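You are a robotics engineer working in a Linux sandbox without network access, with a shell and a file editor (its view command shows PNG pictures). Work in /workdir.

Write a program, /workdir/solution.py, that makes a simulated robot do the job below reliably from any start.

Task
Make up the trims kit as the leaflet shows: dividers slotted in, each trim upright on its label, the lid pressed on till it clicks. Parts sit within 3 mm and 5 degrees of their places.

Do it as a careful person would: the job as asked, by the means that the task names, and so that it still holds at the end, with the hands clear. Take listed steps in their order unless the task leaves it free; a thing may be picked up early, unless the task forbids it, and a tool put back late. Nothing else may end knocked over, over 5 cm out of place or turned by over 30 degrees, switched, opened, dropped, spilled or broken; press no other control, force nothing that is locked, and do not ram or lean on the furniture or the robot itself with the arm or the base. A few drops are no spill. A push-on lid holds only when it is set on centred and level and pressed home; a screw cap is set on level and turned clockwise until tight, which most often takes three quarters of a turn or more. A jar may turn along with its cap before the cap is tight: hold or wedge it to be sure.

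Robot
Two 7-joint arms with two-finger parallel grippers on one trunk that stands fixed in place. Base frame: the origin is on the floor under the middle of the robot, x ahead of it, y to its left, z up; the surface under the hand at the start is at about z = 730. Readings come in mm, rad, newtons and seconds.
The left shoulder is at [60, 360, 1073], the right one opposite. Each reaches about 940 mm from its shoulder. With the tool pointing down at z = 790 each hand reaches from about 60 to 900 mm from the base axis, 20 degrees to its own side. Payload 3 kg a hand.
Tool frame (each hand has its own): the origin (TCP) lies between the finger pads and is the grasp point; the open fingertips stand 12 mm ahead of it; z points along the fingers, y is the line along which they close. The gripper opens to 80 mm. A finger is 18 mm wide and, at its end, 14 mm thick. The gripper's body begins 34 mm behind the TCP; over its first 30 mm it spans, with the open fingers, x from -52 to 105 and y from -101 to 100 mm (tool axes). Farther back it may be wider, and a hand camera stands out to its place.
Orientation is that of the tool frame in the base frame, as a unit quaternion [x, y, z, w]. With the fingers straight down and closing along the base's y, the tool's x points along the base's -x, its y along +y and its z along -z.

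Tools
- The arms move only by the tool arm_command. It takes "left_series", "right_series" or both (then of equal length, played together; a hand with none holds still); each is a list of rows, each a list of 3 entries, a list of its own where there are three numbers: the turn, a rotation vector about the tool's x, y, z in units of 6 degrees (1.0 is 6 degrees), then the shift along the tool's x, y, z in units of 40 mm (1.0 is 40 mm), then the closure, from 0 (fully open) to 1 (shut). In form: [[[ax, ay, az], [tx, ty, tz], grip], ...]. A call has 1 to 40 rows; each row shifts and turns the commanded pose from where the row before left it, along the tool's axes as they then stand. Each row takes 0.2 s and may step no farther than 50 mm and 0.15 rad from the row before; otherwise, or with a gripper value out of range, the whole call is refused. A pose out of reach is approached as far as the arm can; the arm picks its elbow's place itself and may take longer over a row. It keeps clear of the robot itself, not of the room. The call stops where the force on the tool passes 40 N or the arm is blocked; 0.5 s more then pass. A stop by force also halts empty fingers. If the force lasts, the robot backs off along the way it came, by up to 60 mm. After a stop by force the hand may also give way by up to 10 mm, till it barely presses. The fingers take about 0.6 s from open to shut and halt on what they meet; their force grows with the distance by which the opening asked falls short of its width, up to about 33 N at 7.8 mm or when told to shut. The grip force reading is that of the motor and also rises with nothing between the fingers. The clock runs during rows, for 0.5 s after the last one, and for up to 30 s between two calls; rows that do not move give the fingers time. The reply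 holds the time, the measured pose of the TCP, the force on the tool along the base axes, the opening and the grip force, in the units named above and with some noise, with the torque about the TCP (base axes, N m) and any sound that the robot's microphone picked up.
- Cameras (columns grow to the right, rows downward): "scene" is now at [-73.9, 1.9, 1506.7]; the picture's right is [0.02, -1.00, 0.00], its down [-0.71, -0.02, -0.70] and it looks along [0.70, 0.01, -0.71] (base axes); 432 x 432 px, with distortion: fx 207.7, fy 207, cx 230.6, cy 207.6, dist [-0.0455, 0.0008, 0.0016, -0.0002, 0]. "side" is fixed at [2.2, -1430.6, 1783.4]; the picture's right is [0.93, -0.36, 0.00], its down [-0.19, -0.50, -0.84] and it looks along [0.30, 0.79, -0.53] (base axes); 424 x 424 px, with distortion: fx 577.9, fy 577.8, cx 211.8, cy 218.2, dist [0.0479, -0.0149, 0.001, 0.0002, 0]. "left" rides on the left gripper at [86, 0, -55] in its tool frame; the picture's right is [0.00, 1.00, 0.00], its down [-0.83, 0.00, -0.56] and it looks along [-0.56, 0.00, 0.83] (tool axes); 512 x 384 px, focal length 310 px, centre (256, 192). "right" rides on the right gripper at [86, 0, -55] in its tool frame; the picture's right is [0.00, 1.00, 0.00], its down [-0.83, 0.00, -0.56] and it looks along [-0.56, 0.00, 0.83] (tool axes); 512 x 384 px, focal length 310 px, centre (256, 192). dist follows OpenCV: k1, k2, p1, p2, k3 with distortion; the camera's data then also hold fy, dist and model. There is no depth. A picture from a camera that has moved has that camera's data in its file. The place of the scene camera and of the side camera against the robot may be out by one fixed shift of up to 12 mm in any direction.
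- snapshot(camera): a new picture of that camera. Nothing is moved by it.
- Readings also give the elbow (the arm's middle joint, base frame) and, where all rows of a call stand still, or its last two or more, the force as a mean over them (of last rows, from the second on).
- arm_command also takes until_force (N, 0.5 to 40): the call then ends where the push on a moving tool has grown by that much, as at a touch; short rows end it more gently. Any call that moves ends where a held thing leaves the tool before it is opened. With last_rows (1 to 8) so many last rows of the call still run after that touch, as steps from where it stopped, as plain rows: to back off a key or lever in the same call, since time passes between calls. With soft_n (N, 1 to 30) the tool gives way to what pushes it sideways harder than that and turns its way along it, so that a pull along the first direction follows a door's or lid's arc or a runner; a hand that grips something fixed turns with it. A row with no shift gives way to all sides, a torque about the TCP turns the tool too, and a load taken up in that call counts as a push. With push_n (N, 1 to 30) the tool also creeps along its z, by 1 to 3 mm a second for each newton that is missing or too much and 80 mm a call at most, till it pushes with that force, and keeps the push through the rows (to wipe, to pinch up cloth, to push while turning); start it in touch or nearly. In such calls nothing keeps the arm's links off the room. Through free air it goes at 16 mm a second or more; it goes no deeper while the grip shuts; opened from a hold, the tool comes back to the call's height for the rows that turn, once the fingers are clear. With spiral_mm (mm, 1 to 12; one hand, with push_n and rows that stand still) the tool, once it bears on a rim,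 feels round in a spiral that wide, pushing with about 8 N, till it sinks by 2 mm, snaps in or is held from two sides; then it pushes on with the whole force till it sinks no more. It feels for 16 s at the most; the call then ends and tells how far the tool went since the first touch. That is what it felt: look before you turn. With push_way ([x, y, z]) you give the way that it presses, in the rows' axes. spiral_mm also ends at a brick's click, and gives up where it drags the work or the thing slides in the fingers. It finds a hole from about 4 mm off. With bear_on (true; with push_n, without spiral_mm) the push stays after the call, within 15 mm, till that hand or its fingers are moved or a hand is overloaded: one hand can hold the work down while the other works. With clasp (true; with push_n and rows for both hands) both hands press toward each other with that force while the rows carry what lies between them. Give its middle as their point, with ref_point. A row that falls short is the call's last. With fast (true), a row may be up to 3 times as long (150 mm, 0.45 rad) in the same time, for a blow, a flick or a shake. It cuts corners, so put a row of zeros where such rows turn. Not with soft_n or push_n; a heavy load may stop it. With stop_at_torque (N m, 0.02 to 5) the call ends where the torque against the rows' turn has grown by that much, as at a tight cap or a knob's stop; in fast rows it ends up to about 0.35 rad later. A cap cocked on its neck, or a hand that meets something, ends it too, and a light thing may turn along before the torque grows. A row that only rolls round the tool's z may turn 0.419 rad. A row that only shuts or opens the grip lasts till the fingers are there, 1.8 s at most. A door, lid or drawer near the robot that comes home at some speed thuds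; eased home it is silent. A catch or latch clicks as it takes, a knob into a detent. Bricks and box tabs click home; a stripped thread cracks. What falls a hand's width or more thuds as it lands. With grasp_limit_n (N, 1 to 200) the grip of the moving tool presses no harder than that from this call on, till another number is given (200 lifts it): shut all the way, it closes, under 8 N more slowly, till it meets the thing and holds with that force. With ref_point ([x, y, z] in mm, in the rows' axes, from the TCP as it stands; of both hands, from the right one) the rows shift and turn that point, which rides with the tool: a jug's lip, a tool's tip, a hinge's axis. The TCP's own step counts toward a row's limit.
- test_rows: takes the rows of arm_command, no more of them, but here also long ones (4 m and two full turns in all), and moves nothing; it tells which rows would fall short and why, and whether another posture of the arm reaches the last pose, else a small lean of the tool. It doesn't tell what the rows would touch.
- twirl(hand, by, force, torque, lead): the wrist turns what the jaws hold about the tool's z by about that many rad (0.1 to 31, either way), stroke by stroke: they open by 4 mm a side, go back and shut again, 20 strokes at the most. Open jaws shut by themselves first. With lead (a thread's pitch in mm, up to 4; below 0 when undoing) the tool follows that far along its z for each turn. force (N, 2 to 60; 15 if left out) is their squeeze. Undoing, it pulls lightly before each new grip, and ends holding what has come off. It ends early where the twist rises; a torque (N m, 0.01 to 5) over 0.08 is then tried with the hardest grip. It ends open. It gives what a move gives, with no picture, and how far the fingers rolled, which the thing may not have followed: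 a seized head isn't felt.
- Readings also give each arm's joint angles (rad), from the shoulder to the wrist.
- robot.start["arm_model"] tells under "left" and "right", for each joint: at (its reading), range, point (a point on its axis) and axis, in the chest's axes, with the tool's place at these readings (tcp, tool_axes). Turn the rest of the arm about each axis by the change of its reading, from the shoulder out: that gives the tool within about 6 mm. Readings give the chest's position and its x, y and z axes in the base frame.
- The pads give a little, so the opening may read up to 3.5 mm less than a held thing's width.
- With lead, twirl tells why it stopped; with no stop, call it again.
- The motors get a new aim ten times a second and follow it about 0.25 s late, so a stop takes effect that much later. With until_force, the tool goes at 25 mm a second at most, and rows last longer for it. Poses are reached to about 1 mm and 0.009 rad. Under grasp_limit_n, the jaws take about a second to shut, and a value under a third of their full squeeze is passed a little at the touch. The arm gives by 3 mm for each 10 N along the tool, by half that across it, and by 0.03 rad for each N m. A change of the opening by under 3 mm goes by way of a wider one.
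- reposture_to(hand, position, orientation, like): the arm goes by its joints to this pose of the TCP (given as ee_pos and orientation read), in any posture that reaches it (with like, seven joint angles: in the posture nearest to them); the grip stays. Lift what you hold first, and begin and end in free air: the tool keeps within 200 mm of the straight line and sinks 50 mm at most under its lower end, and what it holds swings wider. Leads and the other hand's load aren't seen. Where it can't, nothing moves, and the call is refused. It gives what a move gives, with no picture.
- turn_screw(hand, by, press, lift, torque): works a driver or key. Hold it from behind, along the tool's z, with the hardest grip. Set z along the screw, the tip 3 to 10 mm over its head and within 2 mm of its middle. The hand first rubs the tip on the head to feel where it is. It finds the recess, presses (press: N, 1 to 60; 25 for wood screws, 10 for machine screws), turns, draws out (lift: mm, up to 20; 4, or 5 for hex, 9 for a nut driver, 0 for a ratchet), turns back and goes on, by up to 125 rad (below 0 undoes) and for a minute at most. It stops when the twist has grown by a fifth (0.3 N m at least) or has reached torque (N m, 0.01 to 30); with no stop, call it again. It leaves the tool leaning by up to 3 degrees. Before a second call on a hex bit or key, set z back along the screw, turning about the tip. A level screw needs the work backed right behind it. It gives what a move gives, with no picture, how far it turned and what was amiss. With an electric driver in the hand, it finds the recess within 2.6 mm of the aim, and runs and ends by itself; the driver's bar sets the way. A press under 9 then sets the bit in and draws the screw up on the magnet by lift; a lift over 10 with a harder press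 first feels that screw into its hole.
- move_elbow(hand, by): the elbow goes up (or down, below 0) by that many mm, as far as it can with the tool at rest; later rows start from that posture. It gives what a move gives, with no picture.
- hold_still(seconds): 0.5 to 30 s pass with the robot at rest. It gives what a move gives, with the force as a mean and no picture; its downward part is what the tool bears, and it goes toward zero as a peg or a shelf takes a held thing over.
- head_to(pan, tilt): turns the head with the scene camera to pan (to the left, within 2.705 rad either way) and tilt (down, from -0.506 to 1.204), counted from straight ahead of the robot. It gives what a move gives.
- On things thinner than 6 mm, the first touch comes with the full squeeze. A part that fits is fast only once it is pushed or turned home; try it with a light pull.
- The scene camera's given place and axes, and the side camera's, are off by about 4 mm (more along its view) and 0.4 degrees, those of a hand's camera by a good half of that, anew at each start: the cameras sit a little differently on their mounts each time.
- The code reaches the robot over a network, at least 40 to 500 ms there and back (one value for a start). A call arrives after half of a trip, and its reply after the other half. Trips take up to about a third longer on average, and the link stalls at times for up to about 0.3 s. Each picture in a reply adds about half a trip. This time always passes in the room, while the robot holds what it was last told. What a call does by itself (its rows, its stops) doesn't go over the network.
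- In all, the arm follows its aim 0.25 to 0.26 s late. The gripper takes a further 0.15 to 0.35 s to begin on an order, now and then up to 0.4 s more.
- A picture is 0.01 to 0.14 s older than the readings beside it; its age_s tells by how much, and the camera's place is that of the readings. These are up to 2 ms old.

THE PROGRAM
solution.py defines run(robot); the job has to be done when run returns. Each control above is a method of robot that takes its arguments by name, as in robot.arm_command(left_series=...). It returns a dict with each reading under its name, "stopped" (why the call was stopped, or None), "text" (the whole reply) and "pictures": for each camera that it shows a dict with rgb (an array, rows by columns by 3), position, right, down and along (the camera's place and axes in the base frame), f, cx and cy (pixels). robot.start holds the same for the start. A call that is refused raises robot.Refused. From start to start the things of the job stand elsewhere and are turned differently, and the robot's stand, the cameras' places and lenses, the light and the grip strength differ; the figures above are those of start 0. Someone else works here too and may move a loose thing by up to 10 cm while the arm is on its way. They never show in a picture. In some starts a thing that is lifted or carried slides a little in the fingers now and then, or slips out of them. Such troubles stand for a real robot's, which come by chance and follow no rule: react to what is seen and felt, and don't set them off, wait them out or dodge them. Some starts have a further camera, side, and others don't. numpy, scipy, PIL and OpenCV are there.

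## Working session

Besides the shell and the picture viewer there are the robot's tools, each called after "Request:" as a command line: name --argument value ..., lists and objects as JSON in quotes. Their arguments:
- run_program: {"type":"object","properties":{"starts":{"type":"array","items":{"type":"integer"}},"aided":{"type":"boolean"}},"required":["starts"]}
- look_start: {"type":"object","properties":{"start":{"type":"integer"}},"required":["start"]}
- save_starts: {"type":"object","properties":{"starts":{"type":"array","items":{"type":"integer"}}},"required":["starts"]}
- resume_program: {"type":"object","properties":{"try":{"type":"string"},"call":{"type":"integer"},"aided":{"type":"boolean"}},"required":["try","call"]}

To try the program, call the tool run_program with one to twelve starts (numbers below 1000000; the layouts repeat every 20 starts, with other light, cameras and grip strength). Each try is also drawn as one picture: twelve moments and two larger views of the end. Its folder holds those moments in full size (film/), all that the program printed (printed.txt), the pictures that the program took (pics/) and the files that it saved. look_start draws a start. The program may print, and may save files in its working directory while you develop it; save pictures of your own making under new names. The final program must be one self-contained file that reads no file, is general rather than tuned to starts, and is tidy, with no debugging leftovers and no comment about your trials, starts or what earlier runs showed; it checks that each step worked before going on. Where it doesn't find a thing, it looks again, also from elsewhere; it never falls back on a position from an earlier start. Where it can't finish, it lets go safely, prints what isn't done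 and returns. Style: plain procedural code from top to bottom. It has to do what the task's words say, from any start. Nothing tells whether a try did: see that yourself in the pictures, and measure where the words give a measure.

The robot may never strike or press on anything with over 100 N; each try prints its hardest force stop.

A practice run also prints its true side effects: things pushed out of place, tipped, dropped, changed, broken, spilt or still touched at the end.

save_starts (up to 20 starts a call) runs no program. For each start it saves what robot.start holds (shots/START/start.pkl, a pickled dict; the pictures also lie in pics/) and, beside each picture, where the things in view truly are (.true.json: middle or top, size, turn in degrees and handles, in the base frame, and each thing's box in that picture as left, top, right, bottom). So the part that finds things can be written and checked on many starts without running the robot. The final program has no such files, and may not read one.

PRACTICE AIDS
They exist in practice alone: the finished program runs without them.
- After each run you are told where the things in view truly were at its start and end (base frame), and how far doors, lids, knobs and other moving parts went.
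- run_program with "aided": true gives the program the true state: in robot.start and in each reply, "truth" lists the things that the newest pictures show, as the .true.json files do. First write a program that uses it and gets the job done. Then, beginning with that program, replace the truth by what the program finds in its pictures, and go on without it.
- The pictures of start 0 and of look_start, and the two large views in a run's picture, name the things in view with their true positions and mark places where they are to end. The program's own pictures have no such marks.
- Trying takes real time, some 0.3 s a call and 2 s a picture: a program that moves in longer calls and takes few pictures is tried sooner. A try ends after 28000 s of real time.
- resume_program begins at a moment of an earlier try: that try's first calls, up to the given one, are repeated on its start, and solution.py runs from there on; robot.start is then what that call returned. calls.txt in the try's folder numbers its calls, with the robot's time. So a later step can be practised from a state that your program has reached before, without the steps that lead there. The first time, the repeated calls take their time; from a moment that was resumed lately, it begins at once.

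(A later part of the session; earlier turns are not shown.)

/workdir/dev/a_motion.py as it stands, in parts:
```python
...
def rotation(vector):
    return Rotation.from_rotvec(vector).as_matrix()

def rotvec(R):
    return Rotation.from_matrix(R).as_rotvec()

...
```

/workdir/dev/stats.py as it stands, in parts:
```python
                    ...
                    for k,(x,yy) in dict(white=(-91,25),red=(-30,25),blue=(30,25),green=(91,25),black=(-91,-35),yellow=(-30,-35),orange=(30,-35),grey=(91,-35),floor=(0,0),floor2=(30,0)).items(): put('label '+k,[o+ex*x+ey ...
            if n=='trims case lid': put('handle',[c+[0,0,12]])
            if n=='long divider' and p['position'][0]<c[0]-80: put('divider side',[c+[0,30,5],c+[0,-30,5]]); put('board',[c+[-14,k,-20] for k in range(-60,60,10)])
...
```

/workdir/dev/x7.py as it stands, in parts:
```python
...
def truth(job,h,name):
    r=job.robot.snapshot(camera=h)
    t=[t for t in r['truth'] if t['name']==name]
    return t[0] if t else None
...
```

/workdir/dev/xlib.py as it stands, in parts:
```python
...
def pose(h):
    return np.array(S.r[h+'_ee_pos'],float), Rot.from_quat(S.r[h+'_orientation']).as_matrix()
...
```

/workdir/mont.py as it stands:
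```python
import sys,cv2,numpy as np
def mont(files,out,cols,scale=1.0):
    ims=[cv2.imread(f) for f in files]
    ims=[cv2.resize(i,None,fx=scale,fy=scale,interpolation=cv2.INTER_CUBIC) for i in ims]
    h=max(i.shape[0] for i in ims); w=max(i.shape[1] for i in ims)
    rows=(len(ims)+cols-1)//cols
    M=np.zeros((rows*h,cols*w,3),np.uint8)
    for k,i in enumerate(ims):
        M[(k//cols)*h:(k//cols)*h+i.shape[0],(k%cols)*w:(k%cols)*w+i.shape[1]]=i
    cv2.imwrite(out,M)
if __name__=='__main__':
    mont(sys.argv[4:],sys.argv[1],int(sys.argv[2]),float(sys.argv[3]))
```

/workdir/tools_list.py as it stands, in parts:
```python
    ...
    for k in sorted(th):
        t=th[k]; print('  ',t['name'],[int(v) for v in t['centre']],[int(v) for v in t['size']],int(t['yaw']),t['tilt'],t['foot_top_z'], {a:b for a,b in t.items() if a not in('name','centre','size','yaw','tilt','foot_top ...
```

View /workdir/v/m1.png

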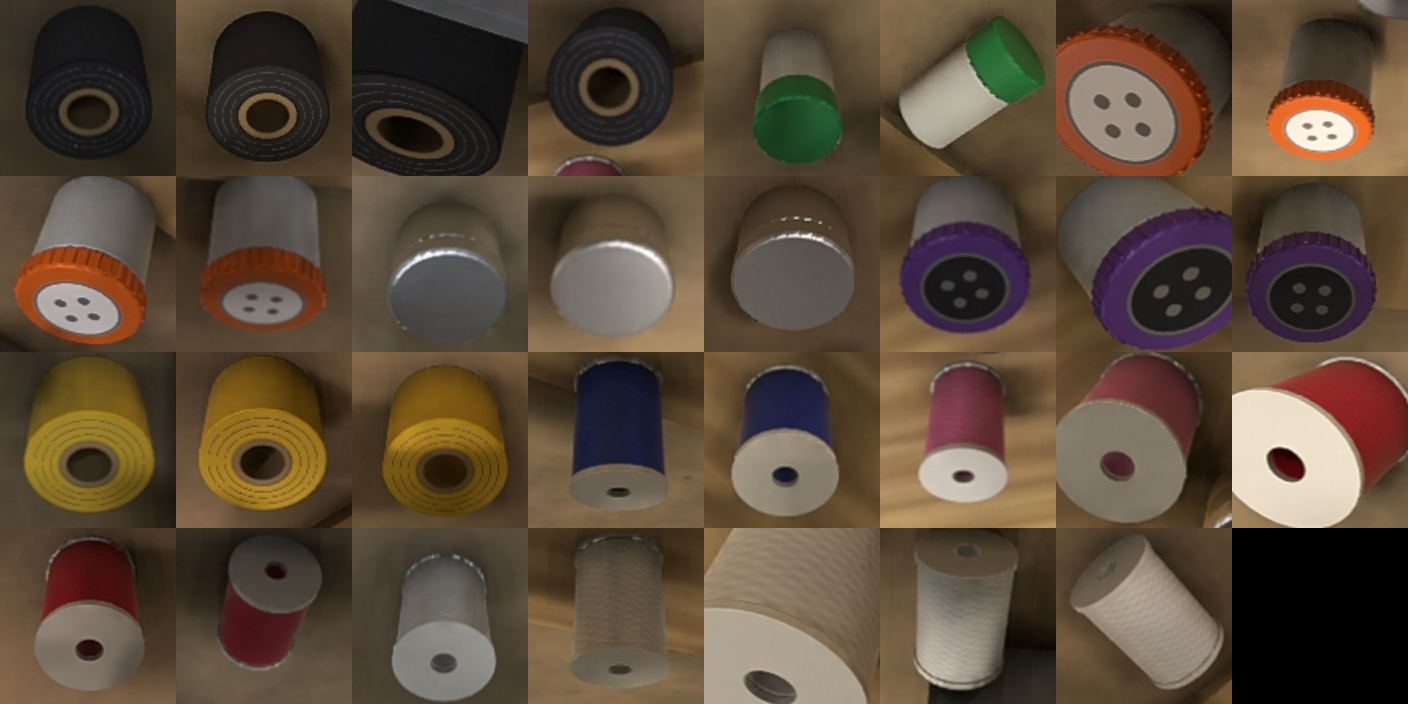

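```bash
cd /workdir && cat > dev/b_vision.py <<'EOF'

X, Y, Z = np.eye(3)
CHANCE = np.random.default_rng(0)

# Surface tones against bare wood: brightness, red over green, blue over yellow; then how far each may stray.
TONES = {
    "wood": (0.0, 0.0, 0.0, 0.8, 0.10, 0.16),
    "grey": (0.05, -0.15, 0.33, 0.7, 0.08, 0.13),
    "case": (-0.1, -0.19, 0.42, 0.8, 0.09, 0.15),
    "white": (0.5, -0.13, 0.28, 0.5, 0.08, 0.13),
    "thread": (0.0, -0.10, 0.20, 0.6, 0.08, 0.13),
    "cream": (0.5, -0.09, 0.10, 0.5, 0.08, 0.13),
    "black": (-0.95, -0.11, 0.31, 0.5, 0.12, 0.22),
    "green": (-0.2, -0.9, 0.2, 0.8, 0.3, 0.25),
    "blue": (-0.6, -0.35, 1.13, 0.8, 0.2, 0.35),
    "red": (-0.5, 1.05, -0.17, 0.8, 0.28, 0.22),
    "pink": (-0.1, 0.51, 0.22, 0.8, 0.16, 0.16),
    "purple": (-0.4, 0.15, 0.75, 0.8, 0.16, 0.25),
    "orange": (-0.1, 0.55, -0.6, 0.8, 0.2, 0.3),
    "yellow": (0.1, 0.06, -0.82, 0.8, 0.15, 0.3),
    "core": (0.0, 0.06, -0.1, 0.8, 0.12, 0.2),
}


def edge(start, end, faces=(Z, Z), pitch=6.0):
    """Marks along a straight edge: place, direction and the normals of the two faces that meet there."""
    start, end = np.array(start, float), np.array(end, float)
    length = np.linalg.norm(end - start)
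    count = max(2, round(length / pitch))
    return [(start + (i + 0.5) / count * (end - start), (end - start) / length, *faces) for i in range(count)]


def outline(x0, x1, y0, y1, z, top=Z, pitch=6.0):
    """The four edges of a level rectangle, seen from the side of `top` or from outside."""
    return (edge((x0, y0, z), (x1, y0, z), (top, -Y), pitch) + edge((x0, y1, z), (x1, y1, z), (top, Y), pitch)
            + edge((x0, y0, z), (x0, y1, z), (top, -X), pitch) + edge((x1, y0, z), (x1, y1, z), (top, X), pitch))


def spokes(count, start=0.0, end=360.0):
    angles = np.radians(start + (np.arange(count) + 0.5) / count * (end - start))
    return np.c_[np.cos(angles), np.sin(angles), 0 * angles]


def ring(radius, z, top, count=24, side=True):
    return [(radius * d + z * Z, np.cross(Z, d), top, d if side else top) for d in spokes(count)]


def model(edges, spots, turned=False):
    """Edge marks, and spots of (place, normal, tone); a turned part always shows the camera its +x side."""
    place, way, face_a, face_b = (np.array(column, np.float32) for column in zip(*edges))
    tones = np.array([TONES[spot[2]] for spot in spots], np.float32)
    spot_place, spot_face = (np.array([spot[i] for spot in spots], np.float32) for i in (0, 1))
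    return SimpleNamespace(count=len(place), points=np.r_[place, spot_place, place + way], tones=tones, turned=turned,
                           faces=(np.r_[face_a, spot_face], np.r_[face_b, spot_face]))


def tones_of(rgb):
    r, g, b = cv2.split(np.log(cv2.GaussianBlur(rgb.astype(np.float32), (0, 0), 0.8) + 6))
    return np.dstack([(r + g + b) / 3, r - g, b - (r + g) / 2])


def edge_field(rgb):
    """At each pixel, how clearly an edge runs there, as a vector at twice the angle of the edge's normal."""
    smooth = cv2.GaussianBlur(rgb.astype(np.float32), (0, 0), 0.7)
    smooth /= cv2.GaussianBlur(smooth.mean(axis=2), (0, 0), 7)[..., None] + 25
    gx, gy = (cv2.Scharr(smooth, cv2.CV_32F, *order) / 32 for order in ((1, 0), (0, 1)))
    mix = np.array([[0.58, 0.58, 0.58], [1.4, -1.4, 0.0], [-0.8, -0.8, 1.6]], np.float32)
    gx, gy = cv2.transform(gx, mix), cv2.transform(gy, mix)
    energy = cv2.GaussianBlur((gx * gx + gy * gy).sum(axis=2), (0, 0), 2.2) + FLOOR_ ** 2
    return np.dstack([(gx * gx - gy * gy).sum(axis=2), (2 * gx * gy).sum(axis=2)]) / (2 * energy[..., None])
FLOOR_=0.022

def pixels(view, points):
    local = (points - view.eye) @ view.axes.T
    return view.centre + view.focal * local[..., :2] / np.maximum(local[..., 2:], 1.0)


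def develop(rgb, eye, axes, focal, wood, blockers):
    """A picture made ready for matching; `blockers` are the corner sets of convex things that hide the scene."""
    view = SimpleNamespace(eye=eye, axes=axes, focal=focal, centre=(np.array(rgb.shape[1::-1]) - 1) / 2, rgb=rgb)
    clear = np.ones(rgb.shape[:2], np.float32)
    for corners in blockers:
        cv2.fillConvexPoly(clear, cv2.convexHull(pixels(view, corners).clip(-9999, 9999).astype(np.int32)), 0)
    tones = tones_of(rgb)
    tones -= np.array([np.percentile(tones[..., 0], 60), wood[0], wood[1]], np.float32)
    field = edge_field(rgb) * clear[..., None]
    view.tones = np.dstack([tones, clear])
    view.edges = [np.dstack([cv2.GaussianBlur(field, (0, 0), blur) * np.hypot(1, blur), clear]) for blur in (0.4, 1.3, 2.8, 5.5)]
    return view


def likeness(seen, tones):
    return 1 / (1 + 0.5 * (((seen[..., :3] - tones[..., :3]) / tones[..., 3:]) ** 2).sum(axis=-1)) ** 2


def match(views, shape, places, turns, blur):
    """For each of many poses: how well the model's edges and its tones agree with the views, and how much is seen."""
    sums = np.zeros((4, len(places)))
    marks = len(shape.faces[0])
    for view in views:
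        frames = turns
        eye = np.einsum("kij,ki->kj", frames, view.eye - places)
        if shape.turned:
            frames = frames @ Rotation.from_rotvec(np.outer(np.arctan2(eye[:, 1], eye[:, 0]), Z)).as_matrix()
            eye = np.c_[np.hypot(eye[:, 0], eye[:, 1]), 0 * eye[:, 2], eye[:, 2]]
        facing = np.any([eye @ face.T > (face * shape.points[:marks]).sum(axis=1) for face in shape.faces], axis=0)
        local = ((view.axes @ frames).astype(np.float32).reshape(-1, 3) @ shape.points.T).reshape(len(places), 3, -1)
        local += ((places - view.eye) @ view.axes.T).astype(np.float32)[..., None]
        scale = np.float32(view.focal) / np.maximum(local[:, 2], 1)
        u, v = (local[:, i] * scale + np.float32(view.centre[i]) for i in (0, 1))
        n = shape.count
        du, dv = u[:, marks:] - u[:, :n], v[:, marks:] - v[:, :n]
        seen = cv2.remap(view.edges[blur], u[:, :n].copy(), v[:, :n].copy(), cv2.INTER_LINEAR)
        along = (seen[..., 0] * (dv * dv - du * du) - seen[..., 1] * 2 * du * dv) / (du * du + dv * dv + 1e-9)
        sums[0] += (along * facing[:, :n]).sum(axis=1)
        sums[1] += (seen[..., 2] * facing[:, :n]).sum(axis=1)
        seen = cv2.remap(view.tones, u[:, n:marks].copy(), v[:, n:marks].copy(), cv2.INTER_LINEAR)
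        weight = seen[..., 3] * facing[:, n:]
        sums[2] += (likeness(seen, shape.tones) * weight).sum(axis=1)
        sums[3] += weight.sum(axis=1)
    return sums[0] / (sums[1] + 0.06 * shape.count), sums[2] / (sums[3] + 0.04 * (marks - shape.count)), sums[1] / shape.count


def merit(edges, tones, _=None):
    return edges + 0.6 * tones


def polish(views, shape, pose, spread, frame=np.eye(3), blurs=(2, 2, 2, 1, 1, 1, 1, 0, 0, 0, 0, 0, 0, 0), crowd=160):
    """The best pose near `pose`, by an evolving random search; `spread` is in mm and degrees along and about `frame`."""
    free = np.flatnonzero(spread)
    basis = np.diag(np.r_[spread[:3], np.radians(spread[3:])])[free] @ np.kron(np.eye(2), frame.T)
    mean, shape_of_search = np.zeros(len(free)), np.eye(len(free))
    rank = np.log(crowd // 8 + 0.5) - np.log(np.arange(1, crowd // 8 + 1))
    rank /= rank.sum()
    for blur in blurs:
        steps = CHANCE.multivariate_normal(0 * mean, shape_of_search, crowd)
        moves = (mean + steps) @ basis
        worth = merit(*match(views, shape, pose[0] + moves[:, :3], Rotation.from_rotvec(moves[:, 3:]).as_matrix() @ pose[1], blur))
        best = steps[np.argsort(-worth)[:len(rank)]]
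        mean = mean + rank @ best
        shape_of_search = 0.25 * shape_of_search + 0.75 * (best.T * rank) @ best
    move = mean @ basis
    p, R = pose[0] + move[:3], rotation(move[3:]) @ pose[1]
    edges, tones, share = (float(value[0]) for value in match(views, shape, p[None], R[None], blurs[-1]))
    return SimpleNamespace(p=p, R=R, edges=edges, tones=tones, share=share, merit=merit(edges, tones))
EOF
cat > dev/d.py <<'EOF'
import sys,glob,time,os
os.environ.setdefault('OPENBLAS_NUM_THREADS','1')
exec(open('/workdir/dev/a_motion.py').read()); exec(open('/workdir/dev/b_vision.py').read())
STARTS=(21,22,25,26,27,33)
def load(f): return pickle.load(open(f,'rb'))
def Rz(deg): return rotation([0,0,np.radians(deg)])
def woodof(pics):
    v=[]
    for p in pics:
        t=tones_of(p['rgb'])[40:250,60:450].reshape(-1,3); v.append(t)
    return np.median(np.concatenate(v),0)[1:]
def box(x0,x1,y0,y1,z0,z1): return np.array([(x,y,z) for x in(x0,x1) for y in(y0,y1) for z in(z0,z1)],float)
def fingers(pose,gap):
    out=[]
    for s in(1,-1):
        g=gap/2
        for b in (box(-11,11,s*(g-1.5),s*(g+16),-12,14), np.r_[box(-11,11,s*(g+2),s*(g+17),-6,-6),box(-14,14,s*(g+2),s*(g+28),-36,-22)]):
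            out.append(pose[0]+b@pose[1].T)
    return out
def mk(p,d,wood,mask=True):
    v=develop(p['rgb'],p['position'],np.array([p['right'],p['down'],p['along']]),p['f'],wood,fingers(d['pose'],d['gap']) if mask else [])
    v.d=d; v.truth={t['name']:t for t in d['truth']} if d.get('truth') else {}
    return v
def views(s,pat,mask=True):
    W={h:woodof([load(f)[0] for f in glob.glob(f'/workdir/runs/006_start{s}/s?{h}.pkl')]) for h in 'lr'}
    out=[]
    for f in sorted(glob.glob(f'/workdir/runs/006_start{s}/{pat}.pkl')):
        p,d=load(f); v=mk(p,d,W[d['hand'][0]],mask); v.name=f.split('/')[-1][:-4]; out.append(v)
    return out
def draw(v,items,s=2,crop=None):
    im=cv2.resize(v.rgb[:,:,::-1].copy(),None,fx=s,fy=s,interpolation=cv2.INTER_CUBIC)
    m=cv2.resize(v.tones[...,3],None,fx=s,fy=s)<.5; im[m]=im[m]*.7+np.array([0,0,50])
    for shape,p,R in items:
        eye=R.T@(v.eye-p)
        if shape.turned: R=R@rotation([0,0,np.arctan2(eye[1],eye[0])]); eye=R.T@(v.eye-p)
        n=len(shape.faces[0]); fac=np.any([((eye-shape.points[:n])*f).sum(1)>0 for f in shape.faces],0)
        uv=(pixels(v,p+shape.points[:n]@R.T)+.5)*s-.5
        for i,q in enumerate(uv):
            if fac[i] and abs(q).max()<5000: cv2.circle(im,tuple(int(round(x*16)) for x in q),14,(0,255,0) if i<shape.count else (255,0,255),-1,cv2.LINE_AA,4)
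    if crop is not None:
        c=(pixels(v,crop[0])+.5)*s; im=cv2.getRectSubPix(im,(crop[1],crop[1]),(float(c[0]),float(c[1])))
    return im
def sheet(ims,cols,out='/workdir/v/m1.png'):
    ims=list(ims)
    while len(ims)%cols: ims.append(ims[0]*0)
    cv2.imwrite(out,np.vstack([np.hstack(ims[i:i+cols]) for i in range(0,len(ims),cols)]))
def ang(R): return np.degrees(np.arctan2(R[1,0],R[0,0]))
LAB=[['black','yellow','orange','grey'],['white','red','blue','green']]
def case_model(hx=125,hy=69,wall=3,h=52,fl=6,px=61,py=33.75,lx=25,ly=26,band=16,labels=True):
    e=outline(-hx,hx,-hy,hy,h)+outline(-hx+wall,hx-wall,-hy+wall,hy-wall,h)
    s=[]
    for j,row in enumerate(LAB):
        for i,t in enumerate(row):
            x,y=(i-1.5)*px,(2*j-1)*py
            if labels: e+=outline(x-lx,x+lx,y-ly,y+ly,fl,pitch=8)
            s+=[((x+a,y+b,fl),Z,t) for a in(-15,15) for b in(-17,0)]
    s+=[(m[0],Z,'case') for m in outline(-hx+1.5,hx-1.5,-hy+1.5,hy-1.5,h,pitch=25)]
    return model(e,s)
EOF
cat > /tmp/t1.py <<'EOF'
exec(open('/workdir/dev/d.py').read())
sh=case_model(); ims=[]
for s in STARTS:
    for v in views(s,'c?r'):
        t=v.truth['trims case']; p=np.array(t['centre'][:2]+[730.]); R=Rz(t['yaw']); t0=time.time()
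        f=polish([v],sh,(p,R),(2.5,2.5,2.5,.4,.4,.6),blurs=(2,)*4+(1,)*5+(0,)*14)
        print(s,v.name,np.round(f.p-p,2),np.round(np.degrees(rotvec(f.R@R.T)),2),'e %.2f t %.2f sh %.2f'%(f.edges,f.tones,f.share),'%.2fs'%(time.time()-t0))
        if v.name=='c1r' and len(ims)<2: ims.append(draw(v,[(sh,f.p,f.R)],1.5))
sheet(ims,2)
EOF
python3 /tmp/t1.py
```

```text
21 c0r [ 3.26 -1.46 -1.68] [-0.32 -0.16  0.14] e 0.96 t 0.68 sh 0.81 0.21s
21 c1r [ 3.97  1.74 -2.01] [ 0.13 -0.5   0.19] e 0.94 t 0.75 sh 0.90 0.20s
21 c2r [ 0.85  2.87 -1.97] [0.5  0.25 0.09] e 0.94 t 0.74 sh 0.78 0.21s
21 c3r [-1.09  0.46 -1.99] [0.03 0.29 0.15] e 0.79 t 0.65 sh 0.82 0.21s
22 c0r [-3.99  2.04  0.42] [ 0.1   0.07 -0.37] e 0.87 t 0.71 sh 0.89 0.18s
22 c1r [-2.33 -1.07  0.76] [-0.38 -0.08 -0.42] e 0.91 t 0.73 sh 0.89 0.20s
22 c2r [ 0.24 -0.55  0.54] [-0.04 -0.23 -0.41] e 0.87 t 0.70 sh 0.87 0.22s
22 c3r [0.22 2.6  0.29] [ 0.05 -0.23 -0.44] e 0.88 t 0.64 sh 0.74 0.21s
25 c0r [-0.26  4.45  4.08] [ 0.22  0.21 -0.27] e 0.97 t 0.72 sh 0.77 0.20s
25 c1r [-2.31  0.12  3.99] [ 0.15  0.12 -0.23] e 1.00 t 0.75 sh 0.91 0.23s
25 c2r [ 1.45 -2.21  4.24] [ 0.1   0.03 -0.24] e 0.95 t 0.75 sh 0.75 0.23s
25 c3r [5.16 1.03 3.3 ] [ 0.13  0.23 -0.21] e 0.85 t 0.66 sh 0.79 0.20s
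26 c0r [-0.39 -1.54 -2.71] [-0.24 -0.12  0.24] e 0.97 t 0.73 sh 0.88 0.22s
26 c1r [ 3.33 -2.92 -2.34] [-0.24 -0.13  0.19] e 0.98 t 0.75 sh 0.86 0.23s
26 c2r [ 5.53  0.83 -2.43] [ 0.02 -0.16  0.25] e 0.94 t 0.70 sh 0.91 0.23s
26 c3r [ 1.85  3.36 -2.8 ] [-0.05  0.15  0.14] e 0.94 t 0.67 sh 0.77 0.22s
27 c0r [ 2.74 -0.18 -1.66] [ 0.01 -0.32 -0.19] e 0.95 t 0.69 sh 0.79 0.24s
27 c1r [-0.88  1.63 -1.95] [ 0.35 -0.12 -0.21] e 0.90 t 0.76 sh 0.90 0.23s
27 c2r [-3.78 -1.66 -2.36] [-0.03  0.31 -0.23] e 0.92 t 0.77 sh 0.85 0.20s
27 c3r [-1.06 -4.45 -2.5 ] [-0.26  0.25 -0.26] e 0.85 t 0.65 sh 0.81 0.20s
33 c0r [-1.93  1.75 -1.58] [-0.25  0.27  0.12] e 1.00 t 0.69 sh 0.79 0.23s
33 c1r [-2.83 -0.36 -1.11] [-0.21  0.23  0.16] e 1.02 t 0.72 sh 0.94 0.22s
33 c2r [-0.37 -1.39 -1.39] [-0.2  -0.02  0.16] e 1.00 t 0.75 sh 0.86 0.22s
33 c3r [ 0.86  0.87 -1.64] [ 0.11 -0.19  0.15] e 0.91 t 0.69 sh 0.80 0.22s
```

View /workdir/v/m1.png

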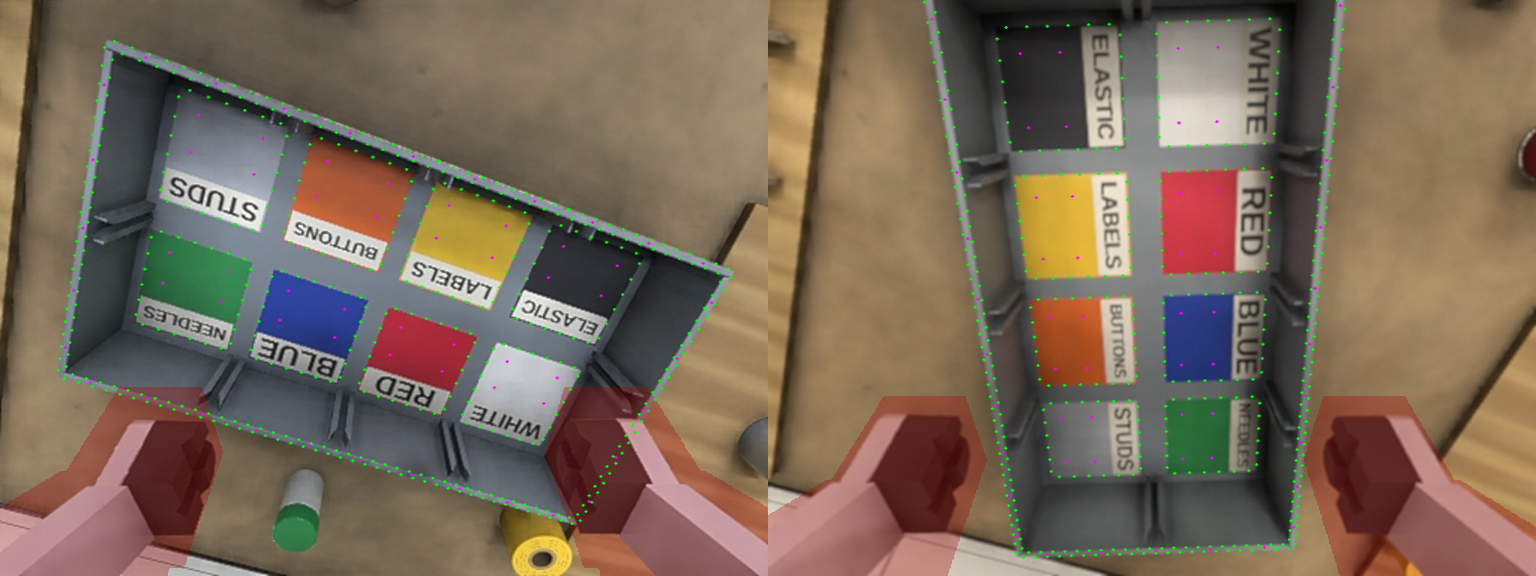

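```bash
cd /workdir && cat > /tmp/t2.py <<'EOF'
exec(open('/workdir/dev/d.py').read())
from scipy.optimize import least_squares
V=[(s,v) for s in STARTS for v in views(s,'c?r')]
par=dict(hx=125,hy=69,wall=3,fl=6,px=61,py=33.75,lx=25,ly=26)
for s,v in V:
    t=v.truth['trims case']; v.t=(np.array(t['centre'][:2]+[730.]),Rz(t['yaw'])); v.f=polish([v],case_model(),v.t,(2.5,2.5,2.5,.4,.4,.6),blurs=(2,)*4+(1,)*5+(0,)*14)
def tot(par):
    sh=case_model(**par); return np.mean([match([v],sh,v.f.p[None],v.f.R[None],0)[0][0] for s,v in V])
for it in range(4):
    for k in ['wall','fl','px','py','lx','ly']:
        c=[par[k]+d for d in np.arange(-.5,.51,.05)]; r=[tot({**par,k:x}) for x in c]; par[k]=round(c[int(np.argmax(r))],2)
    sh=case_model(**par)
    for s,v in V: v.f=polish([v],sh,(v.f.p,v.f.R),(.4,.4,.4,.1,.1,.1),blurs=(0,)*12)
    print(par,tot(par))
pickle.dump([(s,v.name,v.eye,v.axes,v.d['pose'],v.t,(v.f.p,v.f.R)) for s,v in V],open('/tmp/cal.pkl','wb'))
EOF
python3 /tmp/t2.py
cat > /tmp/t3.py <<'EOF'
exec(open('/workdir/dev/d.py').read())
from scipy.optimize import least_squares
D=load('/tmp/cal.pkl')
A0=np.array([[0,1,0],[-.8262,0,-.5634],[-.5634,0,.8262]]); C0=np.array([86.,0,-55])
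for s,n,eye,axes,pose,t,f in D[:8]:
    print(s,n,np.round(pose[1].T@(eye-pose[0]),2),'world diff',np.round(eye-pose[0]-pose[1]@C0,2),np.round(np.degrees(rotvec((axes@pose[1]).T@A0)),2))
for mode in('cam','ee'):
  for s in STARTS:
    d=[x for x in D if x[0]==s]
    def res(x):
        out=[]
        for _,n,eye,axes,pose,t,f in d:
            pc=axes@(f[0]-eye); Rc=axes@f[1]
            if mode=='cam': R=axes.T@A0; p=eye-R@C0
            else: p,R=pose
            M=R@rotation(np.radians(x[3:6]))@A0.T; e=p+R@(C0+x[:3])
            out+=list(e+M@pc-t[0]-np.r_[x[6:8],0])+list(np.degrees(rotvec(M@Rc@t[1].T))*3-3*np.r_[0,0,x[8]])
        return np.array(out)
    r=least_squares(res,np.zeros(9)); e=r.fun.reshape(-1,6)
    print(mode,s,np.round(r.x,2),'rms mm',np.round(np.sqrt((e[:,:3]**2).mean(0)),2),'deg',np.round(np.sqrt((e[:,3:]**2).mean(0))/3,2))
EOF
python3 /tmp/t3.py
```

```text
{'hx': 125, 'hy': 69, 'wall': np.float64(2.9), 'fl': np.float64(6.2), 'px': np.float64(61.05), 'py': np.float64(33.85), 'lx': np.float64(24.95), 'ly': np.float64(25.7)} 0.9602465182051784
{'hx': 125, 'hy': 69, 'wall': np.float64(2.85), 'fl': np.float64(6.35), 'px': np.float64(61.05), 'py': np.float64(33.85), 'lx': np.float64(24.9), 'ly': np.float64(25.65)} 0.9634320781973763
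{'hx': 125, 'hy': 69, 'wall': np.float64(2.85), 'fl': np.float64(6.45), 'px': np.float64(61.05), 'py': np.float64(33.85), 'lx': np.float64(24.9), 'ly': np.float64(25.65)} 0.9640173791465702
{'hx': 125, 'hy': 69, 'wall': np.float64(2.8), 'fl': np.float64(6.45), 'px': np.float64(61.05), 'py': np.float64(33.85), 'lx': np.float64(24.9), 'ly': np.float64(25.65)} 0.9643708129488138
21 c0r [ 85.27   1.28 -55.42] world diff [ 1.51 -0.04  0.25] [-0.09  0.09 -0.05]
21 c1r [ 84.25   0.01 -55.47] world diff [ 1.71  0.62 -0.  ] [-0.06 -0.02  0.08]
21 c2r [ 85.72  -1.29 -54.58] world diff [ 1.24  0.41 -0.46] [ 0.04 -0.03  0.12]
21 c3r [ 87.12  -0.67 -54.72] world diff [ 1.14  0.67 -0.19] [-0.01  0.15  0.06]
22 c0r [ 87.62  -0.39 -54.51] world diff [-1.19  1.26 -0.15] [-0.08  0.07  0.06]
22 c1r [ 86.57   1.53 -55.1 ] world diff [-1.02  1.26  0.25] [ 0.01 -0.02  0.02]
22 c2r [ 84.39   1.22 -55.18] world diff [-1.48  1.37 -0.16] [ 0.07 -0.02  0.05]
22 c3r [ 84.4   -1.47 -55.04] world diff [-1.61  1.47 -0.11] [0.03 0.09 0.04]
cam 21 [ 1.85  0.15 -2.36 -0.08  0.36  0.3   1.57  0.53 -0.13] rms mm [0.1  0.11 0.26] deg [0.06 0.13 0.03]
cam 22 [-1.3  -1.9   0.25  0.21 -0.16 -1.95 -1.45  1.14  1.57] rms mm [0.15 0.18 0.08] deg [0.04 0.1  0.02]
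cam 25 [-3.89  2.17  3.18 -0.37 -0.11  1.74  1.11  1.1  -1.97] rms mm [0.1  0.21 0.21] deg [0.14 0.21 0.05]
cam 26 [ 0.48 -1.36 -2.9   0.4   0.08 -2.74  2.32  0.25  3.  ] rms mm [0.11 0.16 0.19] deg [0.13 0.12 0.02]
cam 27 [ 0.58 -2.56 -2.52  0.24  0.13 -0.05 -0.35 -1.45 -0.11] rms mm [0.14 0.12 0.33] deg [0.08 0.1  0.03]
cam 33 [-1.03 -1.66 -1.82  0.09 -0.12 -1.02 -0.98  0.4   1.18] rms mm [0.09 0.16 0.24] deg [0.24 0.23 0.04]
ee 21 [ 1.6  -0.36 -2.3  -0.04  0.4   0.03 -0.1  -0.05  0.2 ] rms mm [0.09 0.09 0.19] deg [0.01 0.16 0.04]
ee 22 [-1.46 -1.88  0.28  0.21 -0.13 -1.9  -0.29 -0.35  1.55] rms mm [0.1  0.23 0.16] deg [0.08 0.06 0.03]
ee 25 [-4.36  0.47  3.3  -0.13 -0.08  0.54 -0.4   0.33 -0.69] rms mm [0.1  0.11 0.17] deg [0.06 0.18 0.08]
ee 26 [-0.01 -0.55 -3.03  0.32  0.15 -2.3   0.27 -0.33  2.51] rms mm [0.19 0.24 0.07] deg [0.15 0.11 0.03]
ee 27 [ 0.34 -2.01 -2.53  0.11  0.21  0.41 -0.08  0.14 -0.56] rms mm [0.23 0.06 0.06] deg [0.03 0.19 0.03]
ee 33 [-1.17 -0.24 -1.86 -0.15 -0.04 -0.04 -0.17 -0.41  0.25] rms mm [0.08 0.24 0.21] deg [0.25 0.23 0.09]
```

```bash
cd /workdir && cat >> dev/d.py <<'EOF'
from scipy.optimize import least_squares
A0=np.array([[0,1,0],[-.8262,0,-.5634],[-.5634,0,.8262]]); C0=np.array([86.,0,-55])
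CASE=case_model(wall=2.85,fl=6.4,px=61.05,py=33.85,lx=24.9,ly=25.65)
def repose(v,m):
    p,R=v.d['pose']; v.eye=p+R@(C0+m[:3]); v.axes=(R@rotation(np.radians(m[3:]))@A0.T).T; return v
def cviews(s,pat,mask=True):
    M=load('/workdir/dev/mounts.pkl')
    return [repose(v,M[s][v.d['hand']]) for v in views(s,pat,mask)]
EOF
cat > /tmp/t4.py <<'EOF'
exec(open('/workdir/dev/d.py').read())
M={}
for s in STARTS:
    obs=[]
    for v in views(s,'[cs]?[rl]'):
        if 'trims case' not in v.truth: continue
        repose(v,np.zeros(6))
        t=v.truth['trims case']; T=(np.array(t['centre'][:2]+[730.]),Rz(t['yaw']))
        f=polish([v],CASE,T,(2.5,2.5,2.5,.4,.4,.6),blurs=(2,)*4+(1,)*5+(0,)*14)
        if f.share>.5 and f.edges>.55: obs.append((v,v.axes@(f.p-v.eye),v.axes@f.R,f))
    def res(x):
        out=[]
        for v,pc,Rc,f in obs:
            repose(v,x[:6] if v.d['hand']=='right' else x[6:12]); w=f.share*220/np.linalg.norm(pc)
            out+=list(w*(v.eye+v.axes.T@pc-T[0]-np.r_[x[12:14],0]))+list(w*np.array([1,1,2])*(np.degrees(rotvec(v.axes.T@Rc@T[1].T))-np.r_[0,0,x[14]]))
        return np.r_[out,.2*x[:12]/np.tile([2.5]*3+[.25]*3,2)]
    r=least_squares(res,np.zeros(15)); M[s]=dict(right=r.x[:6],left=r.x[6:12])
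    print(s,[o[0].name for o in obs],np.round(r.x,2),np.round(np.abs(r.fun[:-12].reshape(-1,6)).max(0),2))
pickle.dump(M,open('/workdir/dev/mounts.pkl','wb'))
EOF
python3 /tmp/t4.py
cat > /tmp/t5.py <<'EOF'
exec(open('/workdir/dev/d.py').read())
KIND={'spool':dict(r=14,h=38,rb=13.2,cap=2,rt=14,eye=3.5),'tube':dict(r=12,h=39,rb=11,cap=10,rt=12,eye=0),'pot':dict(r=17,h=36,rb=16,cap=7,rt=17,eye=10.5),
 'roll':dict(r=17,h=30,rb=17,cap=0,rt=17,eye=7.5),'tin':dict(r=17,h=28,rb=16.5,cap=8,rt=16,eye=0)}
def parts(r,h,rb,cap,rt,eye):
    top=h/2; P={}
    P['rt']=ring(rt,top,Z,32)
    P['rb']=[m for d in (spokes(1,79,81)[0],spokes(1,-81,-79)[0]) for m in edge(rb*d-(top-2)*Z,rb*d+(top-cap-1)*Z,(X,X),3)]
    P['bot']=ring(rb,-top,-Z,24)
    if cap>3: P['cap']=[(r*d+(top-cap)*Z,np.cross(Z,d),d,d) for d in spokes(12,-80,80)]
    if eye: P['eye']=ring(eye,top,Z,16,False)
    return P
D={k:[] for k in KIND}
for s in STARTS:
    for v in cviews(s,'[tc]?[rl]'):
        for n,t in v.truth.items():
            k=[k for k in KIND if k in n]
            if k and t['tilt']==0:
                c=np.array(t['centre'][:2]+[t['foot_top_z'][0]+KIND[k[0]]['h']/2]); uv=pixels(v,c)
                if np.linalg.norm(c-v.eye)<215 and 60<uv[0]<450 and 50<uv[1]<230: D[k[0]].append([v,c])
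sp=[(Z*0,Z,'wood')]
for k,par in KIND.items():
    for it in range(3):
        sh=model(sum(parts(**par).values(),[]),sp,True)
        for d in D[k]:
            f=polish([d[0]],sh,(d[1],np.eye(3)),(.7,.7,0,0,0,0),blurs=(1,1,1,0,0,0,0,0),crowd=64); d[2:]=[f]
        for q in ('rt','rb','cap','eye'):
            if q not in parts(**par): continue
            c=par[q]+np.arange(-2.5,2.51,.1)
            r=[np.mean([match([d[0]],model(parts(**{**par,q:x}).get(q,parts(**par)[q]),sp,True),d[2].p[None],np.eye(3)[None],0)[0][0] for d in D[k]]) for x in c]
            if it==0 and q in('eye',): print('   ',q,np.round(r[::3],1))
            par[q]=round(float(c[int(np.argmax(r))]),2); par['_'+q]=round(float(max(r)),2) if 0 else None; del par['_'+q]
    c=np.arange(par['rb']-2,par['rb']+2,.1); r=[np.mean([match([d[0]],model(ring(x,-par['h']/2,-Z,24),sp,True),d[2].p[None],np.eye(3)[None],0)[0][0] for d in D[k]]) for x in c]
    e=np.array([d[2].p-d[1] for d in D[k]])
    print(k,len(D[k]),par,'bot',round(c[np.argmax(r)],1),round(max(r),2),{q:round(float(np.mean([match([d[0]],model(m,sp,True),d[2].p[None],np.eye(3)[None],0)[0][0] for d in D[k]])),2) for q,m in parts(**par).items()},'err',np.round(e.std(0),2),np.abs(e).max().round(1))
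EOF
python3 /tmp/t5.py
```

```text
21 ['c0r', 'c1r', 'c2r', 'c3r', 's2r', 's3l'] [ 1.8  -0.42 -2.21 -0.01  0.34  0.   -1.92 -0.61  0.18  0.02 -0.05 -0.07 -0.09  0.03  0.22] [0.13 0.32 0.33 0.15 0.15 0.13]
22 ['c0r', 'c1r', 'c2r', 'c3r', 's1r', 's2r'] [-1.78  0.84  0.1  -0.09 -0.04 -0.15  0.    0.    0.    0.    0.    0.   -0.34 -0.43 -0.24] [0.21 0.14 0.33 0.22 0.1  0.17]
25 ['c0r', 'c1r', 'c2r', 'c3r', 's1r', 's2r'] [-4.51 -0.37  3.17 -0.04 -0.02 -0.01  0.   -0.   -0.   -0.   -0.   -0.   -0.35  0.33 -0.13] [0.39 0.11 0.26 0.1  0.17 0.21]
26 ['c0r', 'c1r', 'c2r', 'c3r', 's1r'] [ 0.07  2.8  -2.91 -0.11  0.12 -0.09 -0.    0.   -0.    0.   -0.    0.    0.22 -0.45  0.27] [0.28 0.21 0.08 0.2  0.13 0.1 ]
27 ['c0r', 'c1r', 'c2r', 'c3r', 's1r', 's2r'] [ 0.43 -2.14 -2.45  0.2   0.18  0.24 -0.   -0.    0.    0.   -0.    0.   -0.06  0.22 -0.35] [0.27 0.21 0.17 0.14 0.22 0.12]
33 ['c0r', 'c1r', 'c2r', 'c3r', 's0l', 's1r', 's2r', 's3l'] [-1.11 -0.11 -1.8  -0.06 -0.06 -0.09  0.38 -1.37  0.01  0.04 -0.06  0.04 -0.15 -0.36  0.32] [0.12 0.34 0.25 0.44 0.2  0.2 ]
    eye [0.1 0.1 0.1 0.2 0.2 0.3 0.5 0.8 1.1 0.9 0.5 0.2 0.1 0.1 0.1 0.1 0.1]
spool 10 {'r': 14, 'h': 38, 'rb': 13.3, 'cap': 2, 'rt': 14.0, 'eye': 3.5} bot 12.9 0.5 {'rt': 0.87, 'rb': 0.72, 'bot': 0.45, 'eye': 1.11} err [1.41 1.28 0.  ] 3.5
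tube 2 {'r': 12, 'h': 39, 'rb': 11.2, 'cap': 9.5, 'rt': 11.9, 'eye': 0} bot 10.7 0.6 {'rt': 0.92, 'rb': 0.67, 'bot': 0.45, 'cap': 1.1} err [0.55 0.21 0.  ] 0.6
    eye [0.  0.  0.  0.  0.  0.  0.1 0.3 0.6 0.7 0.7 0.7 0.7 0.6 0.5 0.4 0.2]
pot 4 {'r': 17, 'h': 36, 'rb': 16.2, 'cap': 6.2, 'rt': 16.9, 'eye': 10.9} bot 16.0 0.75 {'rt': 0.67, 'rb': 0.71, 'bot': 0.68, 'cap': 0.83, 'eye': 0.81} err [1.98 1.02 0.  ] 3.5
    eye [0.3 0.4 0.7 0.8 0.7 0.4 0.3 0.3 0.5 0.7 0.9 0.8 0.5 0.3 0.2 0.2 0.2]
roll 8 {'r': 17, 'h': 30, 'rb': 17.0, 'cap': 0, 'rt': 17.0, 'eye': 8.1} bot 17.0 0.88 {'rt': 0.82, 'rb': 1.07, 'bot': 0.88, 'eye': 0.96} err [0.63 0.57 0.  ] 1.4
tin 7 {'r': 17, 'h': 28, 'rb': 16.7, 'cap': 8.9, 'rt': 16.1, 'eye': 0} bot 16.6 0.61 {'rt': 0.65, 'rb': 0.69, 'bot': 0.6, 'cap': 0.39} err [1.1  0.59 0.  ] 2.0
```

```bash
cd /workdir && python3 mont.py v/m1.png 3 1.0 runs/006_start22/l0r.png runs/006_start33/l0r.png runs/006_start21/d0r.png runs/005_start1/a3.png runs/005_start1/c641.png runs/005_start1/l2.png
```

```text
(no output)
```

View /workdir/v/m1.png

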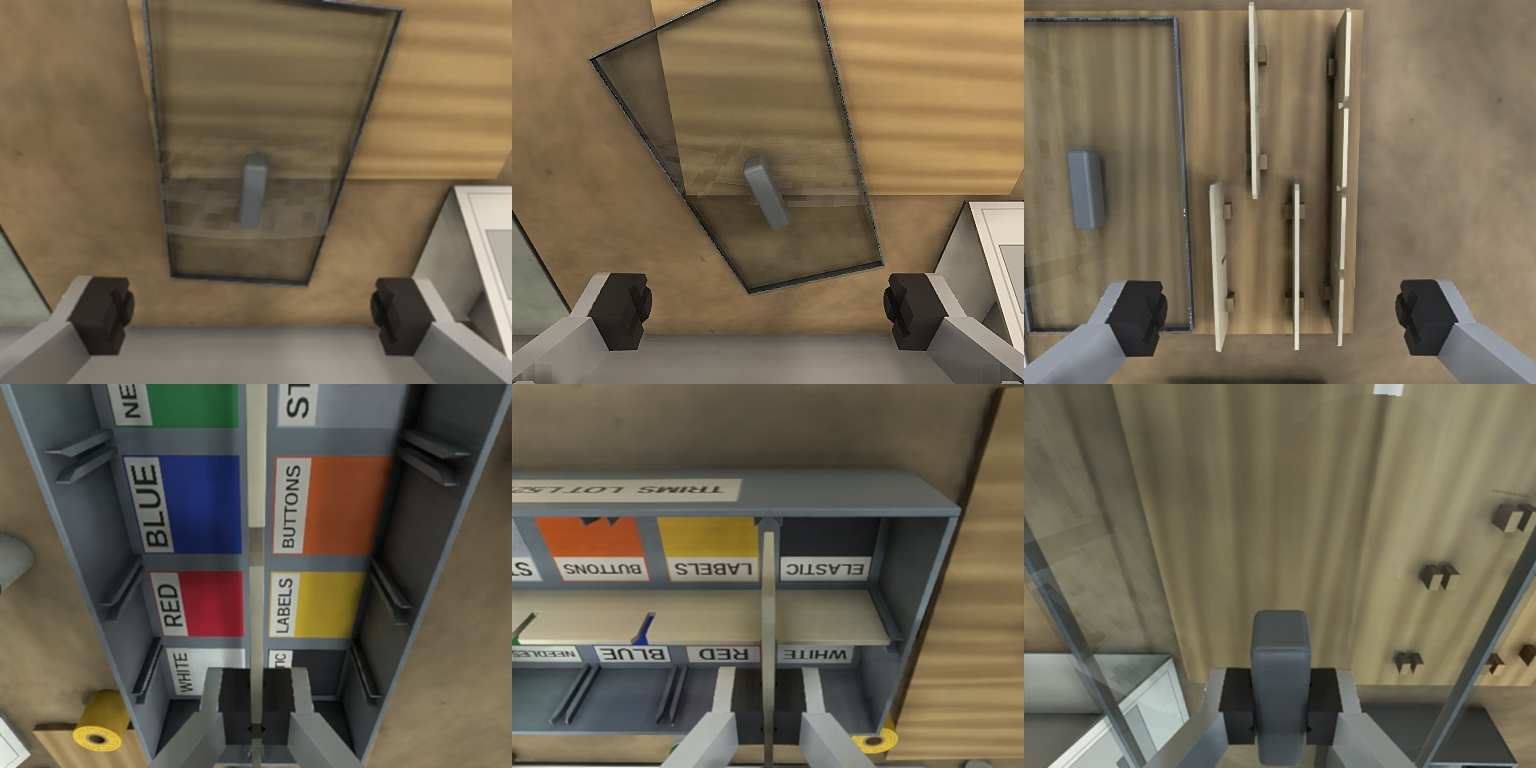

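```bash
cd /workdir && cat > /tmp/t6.py <<'EOF'
exec(open('/workdir/dev/d.py').read())
sp=[(Z*0,Z,'wood')]
def scan(D,fn,c,tag):
    r=np.array([np.mean([match([v],model(fn(x),sp),f.p[None],f.R[None],0)[0][0] for v,f in D]) for x in c])
    pk=[i for i in range(1,len(c)-1) if r[i]>=r[i-1] and r[i]>r[i+1] and r[i]>.4*r.max()]
    print(tag,[(round(float(c[i]),1),round(float(r[i]),2)) for i in pk])
# lid
def lid(hx=127.5,hy=71.5,sk=9,ax=29,ay=7.5):
    return outline(-hx,hx,-hy,hy,sk)+outline(-hx,hx,-hy,hy,0,Z)+outline(-ax,ax,-ay,ay,27.5,pitch=3)
D=[]
for s in STARTS:
    V=[v for v in cviews(s,'[lsd]?r') if 'trims case lid' in v.truth and v.name in('l0r','s3r','d0r')]
    t=V[0].truth['trims case lid']; T=(np.array(t['centre'])-[0,0,14],Rz(t['yaw']))
    f=polish(V,model(lid(),sp),T,(.5,.5,.7,2*bool(t['tilt']),2*bool(t['tilt']),.3),blurs=(2,)*3+(1,)*4+(0,)*8)
    print(s,f.p-T[0],np.degrees(rotvec(f.R@T[1].T)),f.edges)
    D+=[(v,f) for v in V]
c=np.arange
for o in (0,1,2): scan(D,lambda z:outline(-127.5+o,127.5-o,-71.5+o,71.5-o,z),c(-3,14,.25),'frame z inset %s'%o)
for z in (28,27,26): scan(D,lambda y:edge((-22,y,z),(22,y,z),pitch=3)+edge((-22,-y,z),(22,-y,z),pitch=3),c(4,11,.2),'handle y z%s'%z); scan(D,lambda x:edge((x,-5,z),(x,5,z),pitch=2)+edge((-x,-5,z),(-x,5,z),pitch=2),c(24,34,.2),'handle x')
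scan(D,lambda z:outline(-30,30,-8,8,z,-Z,3),c(5,20,.25),'handle foot z')
# dividers
DL=[];DS=[]
for s in STARTS:
    V=[v for v in cviews(s,'[sd]?r') if v.name in('s3r','d0r','s0r')]
    for t in V[0].d['truth']:
        if 'divider' in t['name']:
            L=t['size'][0]/2; T=(np.array(t['centre']),Rz(t['yaw']))
            f=polish(V,model(outline(-L+4,L-4,-1.5,1.5,20),sp),T,(0,.4,0,0,0,.2),T[1],blurs=(1,1,0,0,0,0)); (DL if L>100 else DS).extend((v,f) for v in V)
for D,L in((DL,121),(DS,65)):
    scan(D,lambda y:edge((-50,y,20),(50,y,20))+edge((-50,-y,20),(50,-y,20)),c(.5,3,.1),'top y')
    scan(D,lambda z:edge((-50,1.5,z),(50,1.5,z),(Y,Y))+edge((-50,-1.5,z),(50,-1.5,z),(-Y,-Y)),c(-24,-15,.2),'bottom z')
    scan(D,lambda x:[m for a in(1,-1) for b in (1,-1) for m in edge((a*x,b*1.5,-12),(a*x,b*1.5,12),(b*Y,a*X))],c(L-4,L+3,.2),'end x')
    scan(D,lambda x:[m for a in(1,-1) for m in edge((a*x,-.8,20),(a*x,.8,20))],c(L-8,L+3,.2),'top end x')
scan(DL,lambda x:[m for n in(-61,0,61) for a in(1,-1) for m in edge((n+a*x,-.8,20),(n+a*x,.8,20))],c(0,8,.2),'notch')
# boards and leaflet
for s in STARTS:
    V=cviews(s,'[sl]?[rl]'); T={(t['name'],tuple(t['centre'])):t for v in V for t in v.d['truth']}
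    print(s,[(t['name'][10:],t['centre'],t['size'],t['yaw']) for t in T.values() if 'kit' in t['name']])
ims=[]
for s in (21,25):
  for v in cviews(s,'s[23][rl]'):
    if v.name in('s2r','s3l','s3r'): ims.append(v.rgb[:,:,::-1])
sheet(ims,3)
EOF
python3 /tmp/t6.py
```

```text
21 [-0.28 -0.04 -0.97] [0.   0.   0.07] 0.633840439972659
22 [ 0.11  0.05 -1.62] [0.24 3.75 0.12] 0.6522893188048479
25 [ 0.9  -0.03 -3.44] [ 0.    0.   -0.26] 0.5808219405440013
26 [ 0.53 -0.2  -1.68] [0.   0.   0.37] 0.7700671181428542
27 [ 0.53  0.35 -1.61] [0.   0.   0.22] 0.5907905757213409
33 [-0.54  1.83 -0.54] [2.28 2.48 0.15] 0.7198703676655996
frame z inset 0 [(0.8, 0.56), (8.2, 0.71)]
frame z inset 1 [(-2.2, 0.39), (2.8, 0.47), (9.8, 0.56)]
frame z inset 2 [(3.5, 0.46), (10.0, 0.5)]
handle y z28 [(7.6, 0.69)]
handle x [(29.8, 0.63)]
handle y z27 [(7.6, 0.6)]
handle x [(30.0, 0.67)]
handle y z26 [(7.4, 0.48)]
handle x [(30.0, 0.61)]
handle foot z [(8.2, 0.25), (14.2, 0.5)]
top y [(1.7, 0.78)]
bottom z [(-19.4, 0.7)]
end x [(120.6, 0.55)]
top end x [(119.6, 0.36)]
top y [(1.7, 0.85)]
bottom z [(-18.2, 0.4)]
end x [(65.0, 0.39)]
top end x [(65.2, 0.22)]
notch [(3.4, 0.43)]
21 [('parts board', [733.0, -355.0, 740.0], [270.0, 290.0, 20.0], -90.0), ('parts board', [716.0, 255.0, 734.0], [270.0, 290.0, 8.0], -87.0)]
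22 [('parts board', [733.0, -505.0, 740.0], [270.0, 290.0, 20.0], -90.0), ('leaflet', [983.0, -190.0, 863.0], [420.0, 193.0, 265.0], -90.0)]
25 [('parts board', [783.0, -505.0, 740.0], [270.0, 290.0, 20.0], -90.0), ('leaflet', [1033.0, -190.0, 863.0], [420.0, 193.0, 265.0], -90.0)]
26 [('parts board', [683.0, -405.0, 740.0], [270.0, 290.0, 20.0], -90.0), ('parts board', [683.0, 225.0, 734.0], [270.0, 290.0, 8.0], -90.0), ('leaflet', [933.0, -90.0, 863.0], [420.0, 193.0, 265.0], -90.0)]
27 [('parts board', [683.0, -405.0, 740.0], [270.0, 290.0, 20.0], -90.0), ('parts board', [683.0, 225.0, 734.0], [270.0, 290.0, 8.0], -90.0), ('leaflet', [933.0, -90.0, 863.0], [420.0, 193.0, 265.0], -90.0)]
33 [('parts board', [683.0, -305.0, 740.0], [270.0, 290.0, 20.0], -90.0), ('parts board', [683.0, 325.0, 734.0], [270.0, 290.0, 8.0], -90.0)]
```

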